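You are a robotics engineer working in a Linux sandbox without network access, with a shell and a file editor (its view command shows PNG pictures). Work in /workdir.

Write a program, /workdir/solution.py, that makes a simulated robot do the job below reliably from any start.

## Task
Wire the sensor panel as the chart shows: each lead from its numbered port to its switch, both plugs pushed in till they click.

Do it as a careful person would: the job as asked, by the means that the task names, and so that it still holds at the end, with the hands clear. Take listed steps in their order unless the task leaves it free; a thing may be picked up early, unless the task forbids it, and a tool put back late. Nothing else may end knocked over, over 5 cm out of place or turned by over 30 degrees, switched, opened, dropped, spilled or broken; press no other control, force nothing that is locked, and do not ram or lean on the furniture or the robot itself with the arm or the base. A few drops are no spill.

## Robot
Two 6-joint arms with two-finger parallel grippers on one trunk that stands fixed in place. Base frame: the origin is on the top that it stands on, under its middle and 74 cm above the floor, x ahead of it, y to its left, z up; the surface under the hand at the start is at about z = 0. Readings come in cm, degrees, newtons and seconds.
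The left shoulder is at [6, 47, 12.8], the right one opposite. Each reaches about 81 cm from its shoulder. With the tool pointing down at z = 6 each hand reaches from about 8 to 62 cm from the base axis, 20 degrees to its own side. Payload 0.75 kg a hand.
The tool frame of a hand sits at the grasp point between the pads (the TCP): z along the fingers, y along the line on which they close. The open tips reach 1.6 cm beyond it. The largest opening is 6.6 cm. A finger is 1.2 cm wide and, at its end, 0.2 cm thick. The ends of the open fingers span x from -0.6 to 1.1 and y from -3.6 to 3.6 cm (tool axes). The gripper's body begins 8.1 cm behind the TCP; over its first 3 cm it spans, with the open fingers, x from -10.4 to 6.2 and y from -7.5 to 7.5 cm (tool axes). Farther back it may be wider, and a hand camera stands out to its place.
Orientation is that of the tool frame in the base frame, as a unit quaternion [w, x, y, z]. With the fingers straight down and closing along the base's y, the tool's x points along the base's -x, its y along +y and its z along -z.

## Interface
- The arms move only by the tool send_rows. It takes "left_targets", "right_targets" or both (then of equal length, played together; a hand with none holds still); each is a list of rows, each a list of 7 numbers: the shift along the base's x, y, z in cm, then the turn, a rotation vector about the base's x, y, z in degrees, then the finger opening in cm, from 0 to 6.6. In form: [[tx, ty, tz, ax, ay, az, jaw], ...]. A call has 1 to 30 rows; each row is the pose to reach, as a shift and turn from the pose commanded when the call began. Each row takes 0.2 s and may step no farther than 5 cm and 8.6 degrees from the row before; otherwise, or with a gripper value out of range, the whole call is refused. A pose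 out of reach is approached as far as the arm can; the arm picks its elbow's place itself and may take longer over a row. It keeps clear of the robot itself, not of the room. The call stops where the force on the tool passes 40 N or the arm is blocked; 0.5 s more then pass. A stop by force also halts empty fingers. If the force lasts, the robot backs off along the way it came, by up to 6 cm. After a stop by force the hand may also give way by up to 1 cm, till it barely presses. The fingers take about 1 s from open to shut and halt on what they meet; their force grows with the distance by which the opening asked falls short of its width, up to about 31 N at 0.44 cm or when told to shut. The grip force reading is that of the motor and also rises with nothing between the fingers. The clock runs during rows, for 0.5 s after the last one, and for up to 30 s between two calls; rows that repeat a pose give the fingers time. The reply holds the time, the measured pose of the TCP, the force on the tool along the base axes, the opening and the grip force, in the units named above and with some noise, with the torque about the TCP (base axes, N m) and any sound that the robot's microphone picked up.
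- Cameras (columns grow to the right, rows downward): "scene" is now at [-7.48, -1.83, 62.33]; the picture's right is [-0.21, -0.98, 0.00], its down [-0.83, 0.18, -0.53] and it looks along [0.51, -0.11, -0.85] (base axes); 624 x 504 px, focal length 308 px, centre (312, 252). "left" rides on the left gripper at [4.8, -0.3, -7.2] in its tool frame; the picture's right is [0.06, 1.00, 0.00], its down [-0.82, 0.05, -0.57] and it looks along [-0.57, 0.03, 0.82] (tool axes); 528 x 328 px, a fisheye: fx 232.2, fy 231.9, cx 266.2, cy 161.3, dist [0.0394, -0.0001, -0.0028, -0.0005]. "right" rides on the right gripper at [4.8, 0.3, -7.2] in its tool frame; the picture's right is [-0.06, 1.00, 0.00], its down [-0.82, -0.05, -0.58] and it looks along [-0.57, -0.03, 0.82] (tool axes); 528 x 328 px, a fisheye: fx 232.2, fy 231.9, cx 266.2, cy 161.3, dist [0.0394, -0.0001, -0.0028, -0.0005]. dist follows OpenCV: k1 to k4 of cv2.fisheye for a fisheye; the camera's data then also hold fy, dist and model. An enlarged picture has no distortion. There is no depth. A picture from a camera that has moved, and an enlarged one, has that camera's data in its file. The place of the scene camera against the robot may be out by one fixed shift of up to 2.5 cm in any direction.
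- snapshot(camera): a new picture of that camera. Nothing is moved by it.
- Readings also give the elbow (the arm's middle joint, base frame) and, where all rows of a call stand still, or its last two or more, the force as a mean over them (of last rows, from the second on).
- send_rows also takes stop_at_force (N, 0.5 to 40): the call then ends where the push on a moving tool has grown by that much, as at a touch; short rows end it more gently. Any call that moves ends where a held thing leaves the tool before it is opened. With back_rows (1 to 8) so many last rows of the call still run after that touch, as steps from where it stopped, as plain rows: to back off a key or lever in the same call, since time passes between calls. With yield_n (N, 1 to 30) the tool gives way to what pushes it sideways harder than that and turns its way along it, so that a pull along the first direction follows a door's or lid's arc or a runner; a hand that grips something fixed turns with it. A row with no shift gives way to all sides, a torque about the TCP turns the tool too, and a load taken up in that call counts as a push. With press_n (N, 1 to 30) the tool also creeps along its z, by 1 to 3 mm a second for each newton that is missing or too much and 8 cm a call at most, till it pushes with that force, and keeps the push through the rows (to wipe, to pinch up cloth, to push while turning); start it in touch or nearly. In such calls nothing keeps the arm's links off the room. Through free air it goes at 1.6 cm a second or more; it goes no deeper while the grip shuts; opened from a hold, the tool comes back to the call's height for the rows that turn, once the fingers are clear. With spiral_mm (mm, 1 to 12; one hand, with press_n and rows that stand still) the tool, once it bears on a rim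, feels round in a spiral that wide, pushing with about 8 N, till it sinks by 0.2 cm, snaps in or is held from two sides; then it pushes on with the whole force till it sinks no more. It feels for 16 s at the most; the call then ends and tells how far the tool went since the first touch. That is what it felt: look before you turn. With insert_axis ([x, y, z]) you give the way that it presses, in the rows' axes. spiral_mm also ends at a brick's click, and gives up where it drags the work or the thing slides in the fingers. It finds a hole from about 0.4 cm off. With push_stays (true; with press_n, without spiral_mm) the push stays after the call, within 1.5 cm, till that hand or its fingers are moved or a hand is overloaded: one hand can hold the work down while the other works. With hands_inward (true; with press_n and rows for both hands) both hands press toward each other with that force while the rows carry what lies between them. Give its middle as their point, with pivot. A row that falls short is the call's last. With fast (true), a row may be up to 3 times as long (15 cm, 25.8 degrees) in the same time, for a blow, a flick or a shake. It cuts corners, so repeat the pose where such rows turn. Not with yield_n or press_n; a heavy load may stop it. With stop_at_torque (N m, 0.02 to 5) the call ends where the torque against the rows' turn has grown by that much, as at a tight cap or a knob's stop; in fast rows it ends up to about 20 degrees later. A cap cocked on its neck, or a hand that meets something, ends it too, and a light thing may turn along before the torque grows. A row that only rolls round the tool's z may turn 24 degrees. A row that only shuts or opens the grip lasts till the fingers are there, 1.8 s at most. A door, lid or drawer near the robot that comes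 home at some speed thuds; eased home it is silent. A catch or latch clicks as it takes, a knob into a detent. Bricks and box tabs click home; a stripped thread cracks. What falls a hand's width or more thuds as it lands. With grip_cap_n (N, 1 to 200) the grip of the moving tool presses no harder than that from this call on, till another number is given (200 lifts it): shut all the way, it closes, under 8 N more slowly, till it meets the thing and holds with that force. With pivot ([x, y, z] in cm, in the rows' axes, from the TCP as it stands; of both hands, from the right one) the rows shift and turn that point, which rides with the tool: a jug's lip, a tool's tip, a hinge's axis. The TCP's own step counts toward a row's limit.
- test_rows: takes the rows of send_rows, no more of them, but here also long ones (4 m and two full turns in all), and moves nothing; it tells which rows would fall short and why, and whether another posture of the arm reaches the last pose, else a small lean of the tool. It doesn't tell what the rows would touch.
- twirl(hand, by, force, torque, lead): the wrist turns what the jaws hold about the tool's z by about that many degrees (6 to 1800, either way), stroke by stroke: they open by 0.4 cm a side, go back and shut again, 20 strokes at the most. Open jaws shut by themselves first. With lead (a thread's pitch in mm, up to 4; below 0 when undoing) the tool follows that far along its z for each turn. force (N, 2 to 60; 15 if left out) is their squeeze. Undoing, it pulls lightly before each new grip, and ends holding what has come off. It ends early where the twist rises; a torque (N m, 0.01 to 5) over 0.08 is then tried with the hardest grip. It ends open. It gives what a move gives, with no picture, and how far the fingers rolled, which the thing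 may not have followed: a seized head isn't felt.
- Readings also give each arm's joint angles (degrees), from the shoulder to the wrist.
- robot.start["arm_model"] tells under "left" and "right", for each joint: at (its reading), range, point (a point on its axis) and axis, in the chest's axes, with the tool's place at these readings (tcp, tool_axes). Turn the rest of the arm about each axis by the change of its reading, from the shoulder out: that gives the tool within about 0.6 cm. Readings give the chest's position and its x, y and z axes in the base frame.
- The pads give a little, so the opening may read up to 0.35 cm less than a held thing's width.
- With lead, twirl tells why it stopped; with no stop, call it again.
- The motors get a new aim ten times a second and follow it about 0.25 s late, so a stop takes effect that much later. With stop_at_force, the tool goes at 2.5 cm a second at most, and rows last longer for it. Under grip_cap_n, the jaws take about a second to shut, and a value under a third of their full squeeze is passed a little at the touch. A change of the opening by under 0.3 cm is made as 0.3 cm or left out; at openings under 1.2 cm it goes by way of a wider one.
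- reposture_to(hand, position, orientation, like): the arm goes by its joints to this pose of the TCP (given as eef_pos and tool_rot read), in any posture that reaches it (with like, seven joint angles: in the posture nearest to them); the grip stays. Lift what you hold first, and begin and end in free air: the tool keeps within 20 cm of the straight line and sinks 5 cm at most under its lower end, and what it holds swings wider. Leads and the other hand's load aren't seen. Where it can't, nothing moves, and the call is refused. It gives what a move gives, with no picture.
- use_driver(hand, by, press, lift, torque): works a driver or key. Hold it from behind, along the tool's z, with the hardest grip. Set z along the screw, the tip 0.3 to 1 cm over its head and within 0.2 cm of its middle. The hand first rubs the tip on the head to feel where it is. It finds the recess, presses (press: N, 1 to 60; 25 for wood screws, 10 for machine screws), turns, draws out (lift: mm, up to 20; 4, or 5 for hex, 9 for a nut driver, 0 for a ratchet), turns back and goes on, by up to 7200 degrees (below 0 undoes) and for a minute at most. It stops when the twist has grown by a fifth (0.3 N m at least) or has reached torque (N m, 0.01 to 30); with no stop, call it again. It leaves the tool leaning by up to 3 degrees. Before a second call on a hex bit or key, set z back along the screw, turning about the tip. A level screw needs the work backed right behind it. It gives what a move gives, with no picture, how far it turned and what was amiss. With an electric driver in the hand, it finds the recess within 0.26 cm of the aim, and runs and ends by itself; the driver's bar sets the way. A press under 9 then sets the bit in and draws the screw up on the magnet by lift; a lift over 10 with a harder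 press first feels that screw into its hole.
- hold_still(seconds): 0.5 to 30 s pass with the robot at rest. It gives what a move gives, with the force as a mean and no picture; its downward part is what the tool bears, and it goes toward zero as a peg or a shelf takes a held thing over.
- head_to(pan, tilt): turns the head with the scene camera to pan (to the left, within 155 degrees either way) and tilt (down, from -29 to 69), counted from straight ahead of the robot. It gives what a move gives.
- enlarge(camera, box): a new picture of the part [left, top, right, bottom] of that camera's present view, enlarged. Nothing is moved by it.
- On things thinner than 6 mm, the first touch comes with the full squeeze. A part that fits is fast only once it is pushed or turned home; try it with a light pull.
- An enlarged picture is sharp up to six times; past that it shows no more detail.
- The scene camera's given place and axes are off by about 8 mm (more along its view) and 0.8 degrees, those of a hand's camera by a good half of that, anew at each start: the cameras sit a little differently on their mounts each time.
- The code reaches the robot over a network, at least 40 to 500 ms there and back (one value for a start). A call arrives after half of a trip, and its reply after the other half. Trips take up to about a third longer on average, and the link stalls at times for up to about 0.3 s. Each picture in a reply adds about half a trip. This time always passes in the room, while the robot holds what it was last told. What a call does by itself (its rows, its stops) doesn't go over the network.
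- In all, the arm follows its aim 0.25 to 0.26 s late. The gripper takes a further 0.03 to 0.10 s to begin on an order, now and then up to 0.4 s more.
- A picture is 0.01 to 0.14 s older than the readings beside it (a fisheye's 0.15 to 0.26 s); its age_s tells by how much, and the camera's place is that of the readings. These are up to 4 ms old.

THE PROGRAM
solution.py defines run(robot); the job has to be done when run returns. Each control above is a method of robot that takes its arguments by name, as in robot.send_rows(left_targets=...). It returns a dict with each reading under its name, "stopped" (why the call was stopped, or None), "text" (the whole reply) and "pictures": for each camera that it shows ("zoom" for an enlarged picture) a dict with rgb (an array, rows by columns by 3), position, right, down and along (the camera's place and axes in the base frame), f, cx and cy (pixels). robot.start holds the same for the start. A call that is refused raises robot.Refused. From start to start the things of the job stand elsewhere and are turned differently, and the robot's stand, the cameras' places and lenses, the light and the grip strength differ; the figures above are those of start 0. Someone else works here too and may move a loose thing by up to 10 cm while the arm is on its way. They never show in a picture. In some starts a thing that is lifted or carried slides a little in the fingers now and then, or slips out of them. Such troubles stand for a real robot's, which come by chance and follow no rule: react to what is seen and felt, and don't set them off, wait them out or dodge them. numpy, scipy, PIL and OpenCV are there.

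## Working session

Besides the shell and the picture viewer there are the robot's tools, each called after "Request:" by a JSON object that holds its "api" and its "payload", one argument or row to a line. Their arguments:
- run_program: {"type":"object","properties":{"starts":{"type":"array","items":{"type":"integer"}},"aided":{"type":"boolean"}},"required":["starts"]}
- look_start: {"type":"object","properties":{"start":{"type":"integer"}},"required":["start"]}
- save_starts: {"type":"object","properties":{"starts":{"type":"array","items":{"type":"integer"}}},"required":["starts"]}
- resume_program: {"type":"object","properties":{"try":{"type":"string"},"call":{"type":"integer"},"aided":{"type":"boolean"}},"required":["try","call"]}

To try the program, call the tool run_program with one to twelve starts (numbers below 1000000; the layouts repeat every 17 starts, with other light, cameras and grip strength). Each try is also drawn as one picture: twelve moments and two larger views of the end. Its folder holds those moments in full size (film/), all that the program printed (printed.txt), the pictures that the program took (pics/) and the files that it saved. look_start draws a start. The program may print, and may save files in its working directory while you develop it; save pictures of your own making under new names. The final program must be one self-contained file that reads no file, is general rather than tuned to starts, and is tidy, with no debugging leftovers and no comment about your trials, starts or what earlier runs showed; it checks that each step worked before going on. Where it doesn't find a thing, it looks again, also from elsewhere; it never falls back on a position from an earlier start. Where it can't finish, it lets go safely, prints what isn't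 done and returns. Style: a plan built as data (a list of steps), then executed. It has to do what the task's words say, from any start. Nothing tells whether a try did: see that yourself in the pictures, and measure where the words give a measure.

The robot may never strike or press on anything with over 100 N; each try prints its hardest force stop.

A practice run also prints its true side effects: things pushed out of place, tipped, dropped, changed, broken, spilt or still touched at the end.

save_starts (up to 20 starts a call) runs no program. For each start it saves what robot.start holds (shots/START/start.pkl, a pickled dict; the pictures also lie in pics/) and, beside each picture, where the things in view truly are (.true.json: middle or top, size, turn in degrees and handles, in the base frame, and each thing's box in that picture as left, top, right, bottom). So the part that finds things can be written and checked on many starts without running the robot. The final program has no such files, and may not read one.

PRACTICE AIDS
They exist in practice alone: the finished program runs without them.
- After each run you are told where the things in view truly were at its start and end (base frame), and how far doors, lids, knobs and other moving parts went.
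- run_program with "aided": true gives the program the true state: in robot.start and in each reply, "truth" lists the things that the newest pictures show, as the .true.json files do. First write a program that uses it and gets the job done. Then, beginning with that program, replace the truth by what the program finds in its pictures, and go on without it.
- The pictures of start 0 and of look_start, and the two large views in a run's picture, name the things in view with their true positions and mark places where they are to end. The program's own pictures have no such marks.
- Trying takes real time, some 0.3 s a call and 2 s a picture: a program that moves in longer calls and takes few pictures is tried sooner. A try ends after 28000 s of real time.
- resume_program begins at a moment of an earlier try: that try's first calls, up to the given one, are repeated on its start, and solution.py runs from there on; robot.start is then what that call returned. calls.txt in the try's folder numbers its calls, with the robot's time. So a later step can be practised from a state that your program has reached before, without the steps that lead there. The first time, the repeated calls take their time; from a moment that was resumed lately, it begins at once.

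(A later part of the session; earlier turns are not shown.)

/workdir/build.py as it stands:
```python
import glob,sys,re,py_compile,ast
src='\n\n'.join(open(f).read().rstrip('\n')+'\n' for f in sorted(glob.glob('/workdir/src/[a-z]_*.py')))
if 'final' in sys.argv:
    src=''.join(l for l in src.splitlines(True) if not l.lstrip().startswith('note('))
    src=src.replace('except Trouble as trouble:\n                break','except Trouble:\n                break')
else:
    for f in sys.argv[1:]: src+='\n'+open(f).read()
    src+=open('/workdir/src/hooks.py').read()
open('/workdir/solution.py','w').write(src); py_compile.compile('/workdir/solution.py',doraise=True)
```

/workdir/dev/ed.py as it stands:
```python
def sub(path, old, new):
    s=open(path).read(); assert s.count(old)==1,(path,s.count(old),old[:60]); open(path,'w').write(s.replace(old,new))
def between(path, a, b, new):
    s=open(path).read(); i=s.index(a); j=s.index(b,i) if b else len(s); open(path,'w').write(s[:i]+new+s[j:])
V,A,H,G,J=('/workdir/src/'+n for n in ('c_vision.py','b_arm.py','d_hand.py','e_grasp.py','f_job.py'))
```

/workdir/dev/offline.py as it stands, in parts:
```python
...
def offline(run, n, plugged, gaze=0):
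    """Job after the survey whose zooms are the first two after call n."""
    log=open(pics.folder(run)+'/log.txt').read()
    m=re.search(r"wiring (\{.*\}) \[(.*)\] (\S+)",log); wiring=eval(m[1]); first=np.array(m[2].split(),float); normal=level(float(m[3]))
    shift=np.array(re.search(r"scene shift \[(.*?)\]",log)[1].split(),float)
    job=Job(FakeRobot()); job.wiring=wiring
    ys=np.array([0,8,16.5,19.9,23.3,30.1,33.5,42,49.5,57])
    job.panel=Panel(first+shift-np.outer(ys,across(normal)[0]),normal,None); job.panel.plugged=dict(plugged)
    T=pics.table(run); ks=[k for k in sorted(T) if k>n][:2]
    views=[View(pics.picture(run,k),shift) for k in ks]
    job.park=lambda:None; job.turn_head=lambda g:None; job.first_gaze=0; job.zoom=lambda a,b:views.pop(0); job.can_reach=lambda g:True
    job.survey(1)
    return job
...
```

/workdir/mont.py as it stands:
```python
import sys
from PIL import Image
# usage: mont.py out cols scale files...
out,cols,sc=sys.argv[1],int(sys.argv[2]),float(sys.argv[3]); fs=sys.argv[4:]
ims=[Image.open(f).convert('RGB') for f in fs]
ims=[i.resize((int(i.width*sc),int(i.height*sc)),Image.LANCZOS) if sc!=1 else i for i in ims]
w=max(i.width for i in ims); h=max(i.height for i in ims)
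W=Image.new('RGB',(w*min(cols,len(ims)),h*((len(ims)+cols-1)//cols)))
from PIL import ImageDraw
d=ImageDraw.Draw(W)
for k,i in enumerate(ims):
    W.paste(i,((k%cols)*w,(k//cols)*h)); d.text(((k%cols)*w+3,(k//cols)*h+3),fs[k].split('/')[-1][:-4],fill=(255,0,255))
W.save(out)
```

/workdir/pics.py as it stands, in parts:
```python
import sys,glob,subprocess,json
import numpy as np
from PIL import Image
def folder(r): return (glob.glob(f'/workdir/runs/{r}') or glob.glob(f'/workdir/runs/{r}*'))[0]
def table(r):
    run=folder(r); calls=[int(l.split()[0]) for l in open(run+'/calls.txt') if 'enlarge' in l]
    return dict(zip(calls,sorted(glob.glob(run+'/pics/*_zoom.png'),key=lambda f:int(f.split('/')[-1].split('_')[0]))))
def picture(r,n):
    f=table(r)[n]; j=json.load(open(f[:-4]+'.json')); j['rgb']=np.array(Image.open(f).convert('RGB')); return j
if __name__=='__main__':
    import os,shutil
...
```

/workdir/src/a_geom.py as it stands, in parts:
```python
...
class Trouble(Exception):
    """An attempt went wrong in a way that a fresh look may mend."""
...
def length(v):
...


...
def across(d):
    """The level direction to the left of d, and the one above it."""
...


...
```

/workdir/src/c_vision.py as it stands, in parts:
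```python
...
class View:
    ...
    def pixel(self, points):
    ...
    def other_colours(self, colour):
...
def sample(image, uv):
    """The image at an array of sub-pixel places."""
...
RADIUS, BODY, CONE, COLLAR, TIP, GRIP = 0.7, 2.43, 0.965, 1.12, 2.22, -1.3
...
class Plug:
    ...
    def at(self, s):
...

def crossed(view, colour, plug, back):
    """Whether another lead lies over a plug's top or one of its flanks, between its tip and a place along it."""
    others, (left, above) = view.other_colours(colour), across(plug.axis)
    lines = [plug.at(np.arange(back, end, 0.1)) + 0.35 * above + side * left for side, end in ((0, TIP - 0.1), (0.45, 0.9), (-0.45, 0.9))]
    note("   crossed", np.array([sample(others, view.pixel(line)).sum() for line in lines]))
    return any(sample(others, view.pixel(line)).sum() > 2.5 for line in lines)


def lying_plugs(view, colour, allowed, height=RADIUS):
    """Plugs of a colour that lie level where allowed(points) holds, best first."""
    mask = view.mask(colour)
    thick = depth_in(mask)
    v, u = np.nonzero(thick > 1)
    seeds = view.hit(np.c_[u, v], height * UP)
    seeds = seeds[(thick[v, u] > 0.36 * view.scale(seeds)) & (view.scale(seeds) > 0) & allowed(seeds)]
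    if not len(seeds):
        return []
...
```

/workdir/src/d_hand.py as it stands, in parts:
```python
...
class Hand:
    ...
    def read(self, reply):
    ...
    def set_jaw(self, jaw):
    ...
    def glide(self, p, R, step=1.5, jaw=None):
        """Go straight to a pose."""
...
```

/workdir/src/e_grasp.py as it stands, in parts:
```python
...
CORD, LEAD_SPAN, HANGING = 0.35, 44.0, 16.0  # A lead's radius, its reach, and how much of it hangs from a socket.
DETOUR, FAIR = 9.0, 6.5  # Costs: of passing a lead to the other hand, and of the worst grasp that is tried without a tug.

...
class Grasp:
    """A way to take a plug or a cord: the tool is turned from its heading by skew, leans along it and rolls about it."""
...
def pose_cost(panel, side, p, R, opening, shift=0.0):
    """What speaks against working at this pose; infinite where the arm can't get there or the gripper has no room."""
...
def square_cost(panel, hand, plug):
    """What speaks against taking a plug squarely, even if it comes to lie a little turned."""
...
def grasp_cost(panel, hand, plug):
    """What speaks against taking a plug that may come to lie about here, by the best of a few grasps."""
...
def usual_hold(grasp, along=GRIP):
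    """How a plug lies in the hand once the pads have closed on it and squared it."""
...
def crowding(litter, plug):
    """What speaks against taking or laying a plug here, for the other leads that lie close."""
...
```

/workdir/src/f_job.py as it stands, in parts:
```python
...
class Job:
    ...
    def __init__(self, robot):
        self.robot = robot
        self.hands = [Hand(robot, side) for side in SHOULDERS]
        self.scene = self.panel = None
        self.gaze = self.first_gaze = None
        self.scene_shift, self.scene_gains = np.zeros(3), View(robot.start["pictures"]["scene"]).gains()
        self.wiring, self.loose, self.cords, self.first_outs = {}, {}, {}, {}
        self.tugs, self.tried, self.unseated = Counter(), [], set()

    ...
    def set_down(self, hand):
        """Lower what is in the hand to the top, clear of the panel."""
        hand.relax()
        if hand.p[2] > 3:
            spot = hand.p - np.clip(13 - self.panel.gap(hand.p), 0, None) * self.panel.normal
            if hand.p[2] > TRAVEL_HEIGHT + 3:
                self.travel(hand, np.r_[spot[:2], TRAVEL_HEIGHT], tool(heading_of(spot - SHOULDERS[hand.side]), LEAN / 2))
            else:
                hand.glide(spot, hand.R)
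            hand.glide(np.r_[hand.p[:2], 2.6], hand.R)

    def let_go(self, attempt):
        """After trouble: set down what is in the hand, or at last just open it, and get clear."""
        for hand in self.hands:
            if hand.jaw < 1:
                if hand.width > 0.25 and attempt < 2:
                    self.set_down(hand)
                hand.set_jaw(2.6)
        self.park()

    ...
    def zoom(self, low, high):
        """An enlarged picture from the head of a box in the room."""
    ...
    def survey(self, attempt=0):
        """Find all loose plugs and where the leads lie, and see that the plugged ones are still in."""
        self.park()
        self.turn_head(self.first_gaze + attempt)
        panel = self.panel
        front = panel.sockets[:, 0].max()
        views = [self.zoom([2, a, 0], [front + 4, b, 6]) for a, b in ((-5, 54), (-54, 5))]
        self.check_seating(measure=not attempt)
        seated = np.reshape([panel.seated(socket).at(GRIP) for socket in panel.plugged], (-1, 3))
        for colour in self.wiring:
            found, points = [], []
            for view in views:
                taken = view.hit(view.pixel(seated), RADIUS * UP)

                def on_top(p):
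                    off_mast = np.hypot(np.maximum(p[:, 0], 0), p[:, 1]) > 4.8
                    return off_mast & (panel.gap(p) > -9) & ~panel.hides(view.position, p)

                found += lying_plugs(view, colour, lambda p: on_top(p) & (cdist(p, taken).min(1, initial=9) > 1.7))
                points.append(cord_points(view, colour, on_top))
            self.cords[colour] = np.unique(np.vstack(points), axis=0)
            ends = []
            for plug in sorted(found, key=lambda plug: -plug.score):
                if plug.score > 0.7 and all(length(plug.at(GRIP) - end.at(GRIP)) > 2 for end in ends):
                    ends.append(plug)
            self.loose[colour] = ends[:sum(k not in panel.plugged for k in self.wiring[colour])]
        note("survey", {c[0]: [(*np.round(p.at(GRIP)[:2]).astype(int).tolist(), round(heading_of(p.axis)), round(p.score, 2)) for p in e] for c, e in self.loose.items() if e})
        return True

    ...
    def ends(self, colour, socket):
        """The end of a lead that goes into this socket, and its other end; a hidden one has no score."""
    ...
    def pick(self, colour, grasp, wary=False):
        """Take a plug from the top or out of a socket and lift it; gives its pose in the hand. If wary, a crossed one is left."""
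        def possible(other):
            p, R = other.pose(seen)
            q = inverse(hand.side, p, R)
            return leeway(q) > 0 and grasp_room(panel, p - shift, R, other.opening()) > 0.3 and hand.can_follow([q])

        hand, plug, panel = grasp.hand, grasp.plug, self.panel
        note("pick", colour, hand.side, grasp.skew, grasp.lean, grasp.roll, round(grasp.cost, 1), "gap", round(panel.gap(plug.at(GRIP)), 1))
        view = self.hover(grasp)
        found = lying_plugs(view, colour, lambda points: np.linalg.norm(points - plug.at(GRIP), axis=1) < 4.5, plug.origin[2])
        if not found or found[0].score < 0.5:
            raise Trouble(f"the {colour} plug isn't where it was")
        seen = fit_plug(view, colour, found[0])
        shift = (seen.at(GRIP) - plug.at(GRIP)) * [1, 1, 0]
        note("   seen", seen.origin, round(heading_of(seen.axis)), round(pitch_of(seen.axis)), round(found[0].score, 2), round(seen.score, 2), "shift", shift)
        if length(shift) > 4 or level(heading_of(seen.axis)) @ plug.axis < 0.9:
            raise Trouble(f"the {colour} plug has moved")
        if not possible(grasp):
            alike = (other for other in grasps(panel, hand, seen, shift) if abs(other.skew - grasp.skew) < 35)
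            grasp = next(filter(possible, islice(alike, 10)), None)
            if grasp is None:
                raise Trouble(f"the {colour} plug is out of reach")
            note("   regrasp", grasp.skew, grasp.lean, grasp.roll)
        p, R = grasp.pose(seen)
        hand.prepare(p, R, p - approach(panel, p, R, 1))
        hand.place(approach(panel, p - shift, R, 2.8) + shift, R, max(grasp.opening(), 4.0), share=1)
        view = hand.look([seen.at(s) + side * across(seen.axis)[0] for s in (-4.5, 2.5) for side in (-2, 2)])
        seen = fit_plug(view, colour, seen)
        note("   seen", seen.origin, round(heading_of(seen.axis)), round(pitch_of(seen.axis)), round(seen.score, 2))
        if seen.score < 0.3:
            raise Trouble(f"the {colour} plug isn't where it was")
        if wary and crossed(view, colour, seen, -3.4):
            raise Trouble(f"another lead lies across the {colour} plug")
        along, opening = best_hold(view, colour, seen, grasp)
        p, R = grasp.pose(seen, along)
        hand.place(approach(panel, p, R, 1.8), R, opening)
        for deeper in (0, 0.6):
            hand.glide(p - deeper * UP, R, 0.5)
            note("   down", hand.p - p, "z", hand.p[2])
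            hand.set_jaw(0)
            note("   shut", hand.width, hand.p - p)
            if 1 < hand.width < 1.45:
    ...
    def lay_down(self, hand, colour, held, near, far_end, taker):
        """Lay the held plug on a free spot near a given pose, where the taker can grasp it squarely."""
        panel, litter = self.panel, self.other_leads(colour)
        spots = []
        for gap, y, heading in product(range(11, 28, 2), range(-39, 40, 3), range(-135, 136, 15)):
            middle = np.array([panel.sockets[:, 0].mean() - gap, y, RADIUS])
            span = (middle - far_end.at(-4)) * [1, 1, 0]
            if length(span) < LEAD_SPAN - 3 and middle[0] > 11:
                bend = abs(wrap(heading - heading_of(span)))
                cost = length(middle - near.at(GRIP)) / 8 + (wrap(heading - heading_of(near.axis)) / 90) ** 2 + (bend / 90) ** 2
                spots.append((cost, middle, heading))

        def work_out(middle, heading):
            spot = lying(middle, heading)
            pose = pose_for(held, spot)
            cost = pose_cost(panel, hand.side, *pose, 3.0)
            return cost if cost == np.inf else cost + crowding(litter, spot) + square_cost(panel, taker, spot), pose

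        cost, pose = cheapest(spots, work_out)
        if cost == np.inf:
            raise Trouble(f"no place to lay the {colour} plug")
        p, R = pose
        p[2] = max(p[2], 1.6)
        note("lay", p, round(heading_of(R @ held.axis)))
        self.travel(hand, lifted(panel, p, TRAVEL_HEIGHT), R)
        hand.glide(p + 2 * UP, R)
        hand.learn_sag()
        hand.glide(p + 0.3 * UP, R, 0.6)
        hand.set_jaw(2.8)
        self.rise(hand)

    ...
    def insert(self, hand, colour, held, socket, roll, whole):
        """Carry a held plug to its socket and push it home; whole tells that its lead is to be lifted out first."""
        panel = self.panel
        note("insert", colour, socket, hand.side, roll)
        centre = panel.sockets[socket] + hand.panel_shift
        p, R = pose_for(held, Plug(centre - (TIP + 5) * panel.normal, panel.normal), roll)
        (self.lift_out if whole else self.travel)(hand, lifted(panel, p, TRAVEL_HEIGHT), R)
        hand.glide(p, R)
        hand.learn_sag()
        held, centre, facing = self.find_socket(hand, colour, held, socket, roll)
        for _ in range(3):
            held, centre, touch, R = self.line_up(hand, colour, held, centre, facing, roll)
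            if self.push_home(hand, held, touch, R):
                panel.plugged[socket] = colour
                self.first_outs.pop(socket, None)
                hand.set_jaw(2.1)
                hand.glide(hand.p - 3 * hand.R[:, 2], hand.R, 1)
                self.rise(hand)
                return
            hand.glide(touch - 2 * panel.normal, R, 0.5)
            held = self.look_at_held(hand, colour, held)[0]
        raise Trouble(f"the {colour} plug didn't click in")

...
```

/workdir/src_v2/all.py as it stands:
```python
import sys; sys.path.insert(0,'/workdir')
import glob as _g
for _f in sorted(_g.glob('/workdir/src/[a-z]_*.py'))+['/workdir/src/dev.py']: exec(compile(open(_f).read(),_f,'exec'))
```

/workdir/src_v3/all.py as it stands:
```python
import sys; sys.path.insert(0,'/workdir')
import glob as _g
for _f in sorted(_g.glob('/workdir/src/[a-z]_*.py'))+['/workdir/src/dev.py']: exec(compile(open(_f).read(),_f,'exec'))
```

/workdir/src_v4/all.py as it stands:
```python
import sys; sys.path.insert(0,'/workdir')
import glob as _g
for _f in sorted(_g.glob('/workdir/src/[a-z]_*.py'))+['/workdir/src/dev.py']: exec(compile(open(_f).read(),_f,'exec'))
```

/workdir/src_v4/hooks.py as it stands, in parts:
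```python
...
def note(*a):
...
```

View /workdir/v/a.png

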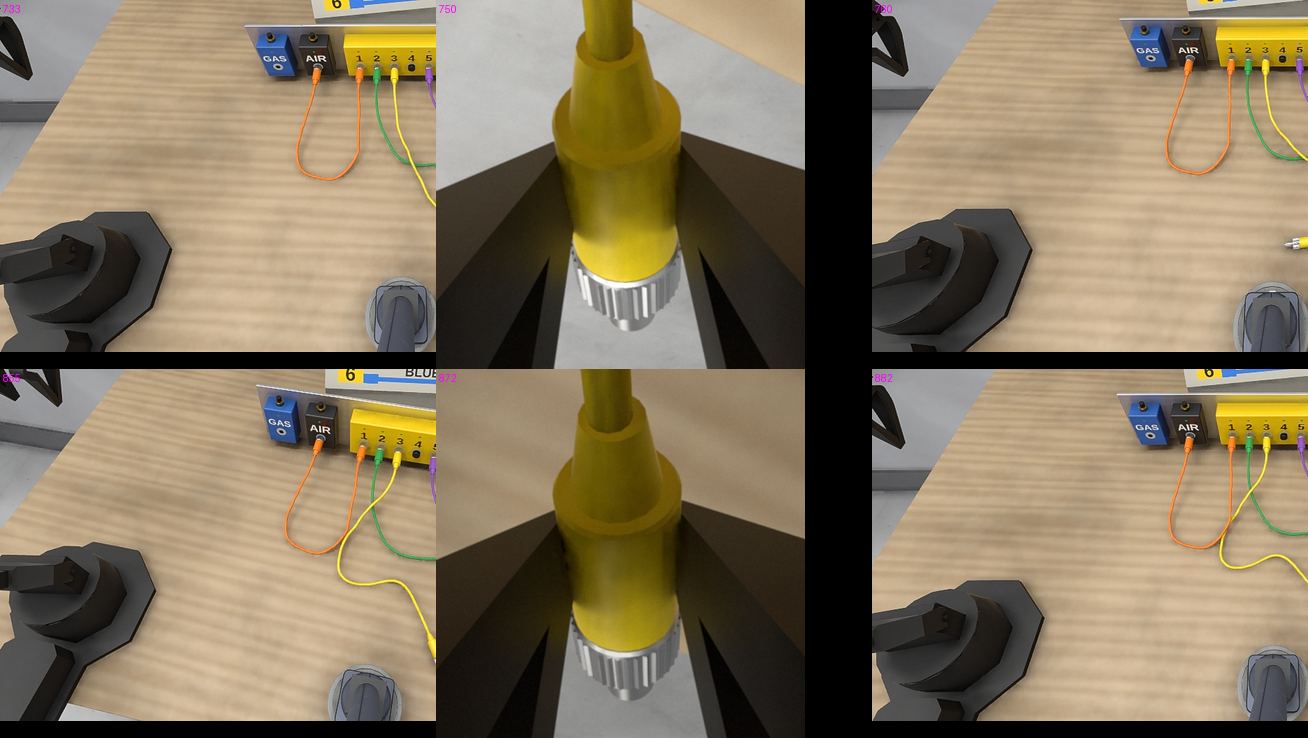

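```bash
cd /workdir && grep -B14 -A12 -m1 'came up' runs/041_start32/log.txt | cut -c1-190
```

```text
[372] == plug_in blue 8 0
[378]   seat 1:-0.09(-0.00) 2:-0.10(0.00) 3:-0.10(0.01) 5:-0.07(0.00) 7:-0.10(-0.01) 9:0.01(0.02) set()
[378] survey {'y': [(14, -27, -90, 0.99), (24, 19, 70, 0.91)], 'b': [(31, -27, -89, 0.89), (35, 21, 80, 0.76)]}
[379] pick blue right 0 28 0 5.5 gap 12.7
[382]    seen [ 32.46 -28.32   1.52] -88 4 1.0 0.77 shift [ 1.6  -0.39  0.  ]
[384]    place [ 0.09 -0.06 -0.16] [-0.05 -0.04  0.27] sag [-0.43 -0.26 -0.57  0.99 -0.53 -0.4 ]
[385]    seen [ 32.38 -28.15   1.38] -87 4 0.8
[385]    crossed [0. 0. 0.]
[385]    hold [ 0.  -1.3  2.7]
[386]    place [-0.17  0.01  0.09] [ 0.08  0.09 -0.27] sag [-0.48 -0.15 -0.63  0.84 -0.61 -0.49]
[387]    down [ 0.08 -0.06  0.18] z 2.41
[388]    shut 1.3 [ 0.11 -0.11  0.15]
[390]    held [-0.65 -0.12  1.72] [-0.88  0.01  0.47] 0.59 w 1.3
[390]    crossed [7.88 2.26 0.  ]
[390] !! another lead came up with the blue plug
[396]    ** ['stopped in row 5 (right hand): the force on the tool passed its limit at 41 N (the readings are from after the stop); the commanded pose is now the measured one']
[396] !! stopped in row 5 (right hand): the force on the tool passed its limit at 41 N (the readings are from after the stop); the commanded pose is now the measured one
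[397]    ** ['stopped in row 4 (right hand): the force on the tool passed its limit at 41 N (the readings are from after the stop); the commanded pose is now the measured one']
[397] !! stopped in row 4 (right hand): the force on the tool passed its limit at 41 N (the readings are from after the stop); the commanded pose is now the measured one
[398]    ** ['heard: pop']
[398] == plug_in blue 8 1
[403]   seat 1:-0.09(0.00) 2:-0.10(-0.00) 3:-0.10(0.00) 7:-0.10(-0.01) 9:0.20(0.21) {9}
[403] survey {'y': [(14, -27, -90, 0.99), (24, 19, 70, 0.91)], 'b': [(24, -27, -105, 1.0), (36, 19, 82, 0.78)], 'p': [(37, -9, 35, 0.97)]}
[404] pick blue right 10 28 0 4.5 gap 19.6
[407]    seen [ 25.35 -28.22   1.4 ] -100 3 1.0 0.7 shift [ 1.68 -0.27  0.  ]
[409]    place [ 0.03 -0.11 -0.1 ] [-0.07  0.    0.07] sag [ 0.29 -1.16 -0.29 -0.11 -0.65  2.5 ]
[410]    seen [ 25.23 -28.07   1.26] -100 2 0.7
```

```bash
cd /workdir && python3 pics.py 041_start32 3 0.7 374 382 385 390 400 403; sed -n 388,400p runs/041_start32/calls.txt
```

```text
388 524.4 s send_rows
389 526.2 s send_rows
390 526.3 s enlarge
391 528.1 s send_rows
392 529.3 s send_rows
393 531.6 s send_rows
394 532.6 s send_rows
395 534.4 s send_rows
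396 536.0 s send_rows
397 537.8 s send_rows
398 543.1 s send_rows
399 543.2 s enlarge
400 543.4 s enlarge
```

View /workdir/v/a.png

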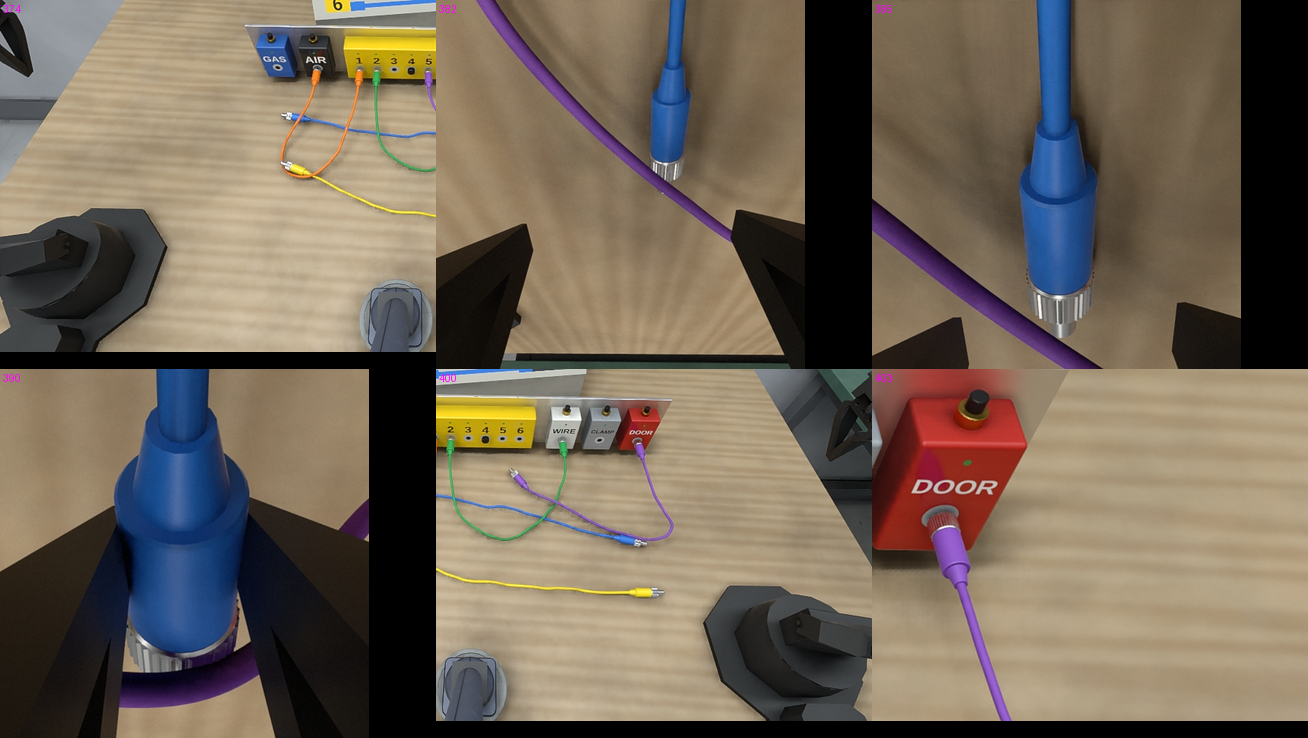

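```bash
cd /workdir && cat > /tmp/e16.py <<'EOF'
exec(open('dev/ed.py').read())
between(V,'def crossed(','def lying_plugs','''def crossed(view, colour, plug, back):
    """Whether another lead lies across a plug, between its tip and a place along it, or along one of its flanks."""
    others, (left, above) = view.other_colours(colour), across(plug.axis)
    top, body = (plug.at(np.arange(*ends, 0.1)) + 0.35 * above for ends in ((back, TIP - 0.1), (-BODY, 0.9)))
    over, *beside = (sample(others, view.pixel(line)).sum() for line in (top, body + 0.45 * left, body - 0.45 * left))
    note("   crossed", over, beside) if over + sum(beside) else None
    return over > 2.5 or max(beside) > 6


''')
sub(J,'''            hand.glide(np.r_[hand.p[:2], 2.6], hand.R)
''','''            hand.glide(np.r_[hand.p[:2], 2.6], hand.R)
            hand.set_jaw(2.6)
            hand.glide(hand.p - 7 * hand.R[:, 2], hand.R)
''')
sub(J,'''"""Lower what is in the hand to the top, clear of the panel."""''','''"""Lower what is in the hand to the top, clear of the panel, and draw the fingers out along their own line."""''')
sub(J,'''            if hand.jaw < 1:
                if hand.width > 0.25 and attempt < 2:
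                    self.set_down(hand)
                hand.set_jaw(2.6)
''','''            if hand.jaw < 1 and hand.width > 0.25 and attempt < 2:
                self.set_down(hand)
            if hand.jaw < 1:
                hand.set_jaw(2.6)
''')
sub(J,'''        hand, plug, panel = grasp.hand, grasp.plug, self.panel
        note("pick"''','''        def check_uncrossed():
            if wary and crossed(view, colour, seen, -3.4):
                raise Trouble(f"another lead lies across the {colour} plug")

        hand, plug, panel = grasp.hand, grasp.plug, self.panel
        note("pick"''')
sub(J,'''        if not possible(grasp):''','''        check_uncrossed()
        if not possible(grasp):''')
sub(J,'''        if wary and crossed(view, colour, seen, -3.4):
            raise Trouble(f"another lead lies across the {colour} plug")
        along''','''        check_uncrossed()
        along''')
sub(J,'''self.zoom([2, a, 0], [front + 4, b, 6])''','''self.zoom([-7, a, 0], [front + 4, b, 6])''')
sub(J,'''                spots.append((cost, middle, heading))
''','''                spots.append((cost + 3 * sum(length(middle - place) < 7 for place in self.laid), middle, heading))
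''')
sub(J,'''            cost = pose_cost(panel, hand.side, *pose, 3.0)
            return cost if cost == np.inf else cost + crowding(litter, spot) + square_cost(panel, taker, spot), pose
''','''            cost = pose_cost(panel, hand.side, *pose, 3.0)
            if cost < np.inf:
                cost += crowding(litter, spot) + square_cost(panel, taker, spot)
            if cost < np.inf:
                cost += grasp_cost(panel, taker, Plug(spot.at(SPRING), spot.axis)) / 3
            return cost, pose
''')
sub(J,'''        p[2] = max(p[2], 1.6)
''','''        p[2] = max(p[2], 1.6)
        self.laid.append(p)
''')
sub(J,'''self.tugs, self.tried, self.unseated = Counter(), [], set()''','''self.tugs, self.tried, self.laid, self.unseated = Counter(), [], [], set()''')
sub(J,'''                panel.plugged[socket] = colour
                self.first_outs''','''                panel.plugged[socket], self.laid = colour, []
                self.first_outs''')
sub(G,'''DETOUR, FAIR''','''SPRING = 6.0  # How far a bent cord may push its plug on when that is let go.
DETOUR, FAIR''')
EOF
python3 /tmp/e16.py; cat > /tmp/t19.py <<'EOF'
exec(open('/workdir/dev/offline.py').read())
import time
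for run,n,pl,c,side,far in [('041_start49',880,{1:'orange',2:'orange',3:'green',4:'yellow',5:'purple',6:'blue',7:'green',8:'blue',9:'purple'},'yellow',1,4)]:
    job=offline(run,n,pl) 
EOF
sed -i 's/job.can_reach=lambda g:True/job.can_reach=lambda g:True; job.check_seating=lambda measure:None/' dev/offline.py
cat >> /tmp/t19.py <<'EOF'
    hand=job.hands[side]; taker=job.hands[1-side]; plug,other=job.ends(c,0); print(plug,other)
    class Stop(Exception): pass
    def tr(*a): raise Stop
    job.travel=tr
    for i in range(4):
        t=time.time()
        try: job.lay_down(hand,c,usual_hold(Grasp(hand,0,28,0)),plug,other,taker)
        except Stop: print(LAST[-1],round(time.time()-t,1))
EOF
python3 /tmp/t19.py
```

```text
Plug(origin=array([10.72, -9.06,  0.7 ]), axis=array([-0.83, -0.56, -0.  ]), score=0.9974780907018617) Plug(origin=array([42.91,  1.42,  5.  ]), axis=array([1., 0., 0.]), score=0.0)
('lay', array([19.16, -2.89,  1.64]), -135) 0.2
('lay', array([23.01, -8.85,  1.64]), -75) 0.3
('lay', array([31.01, -5.85,  1.64]), -75) 0.7
('lay', array([19.16, -2.89,  1.64]), -135) 0.7
```

```bash
cd /workdir && python3 build.py && cp -r src src_v5
```

```text
(no output)
```

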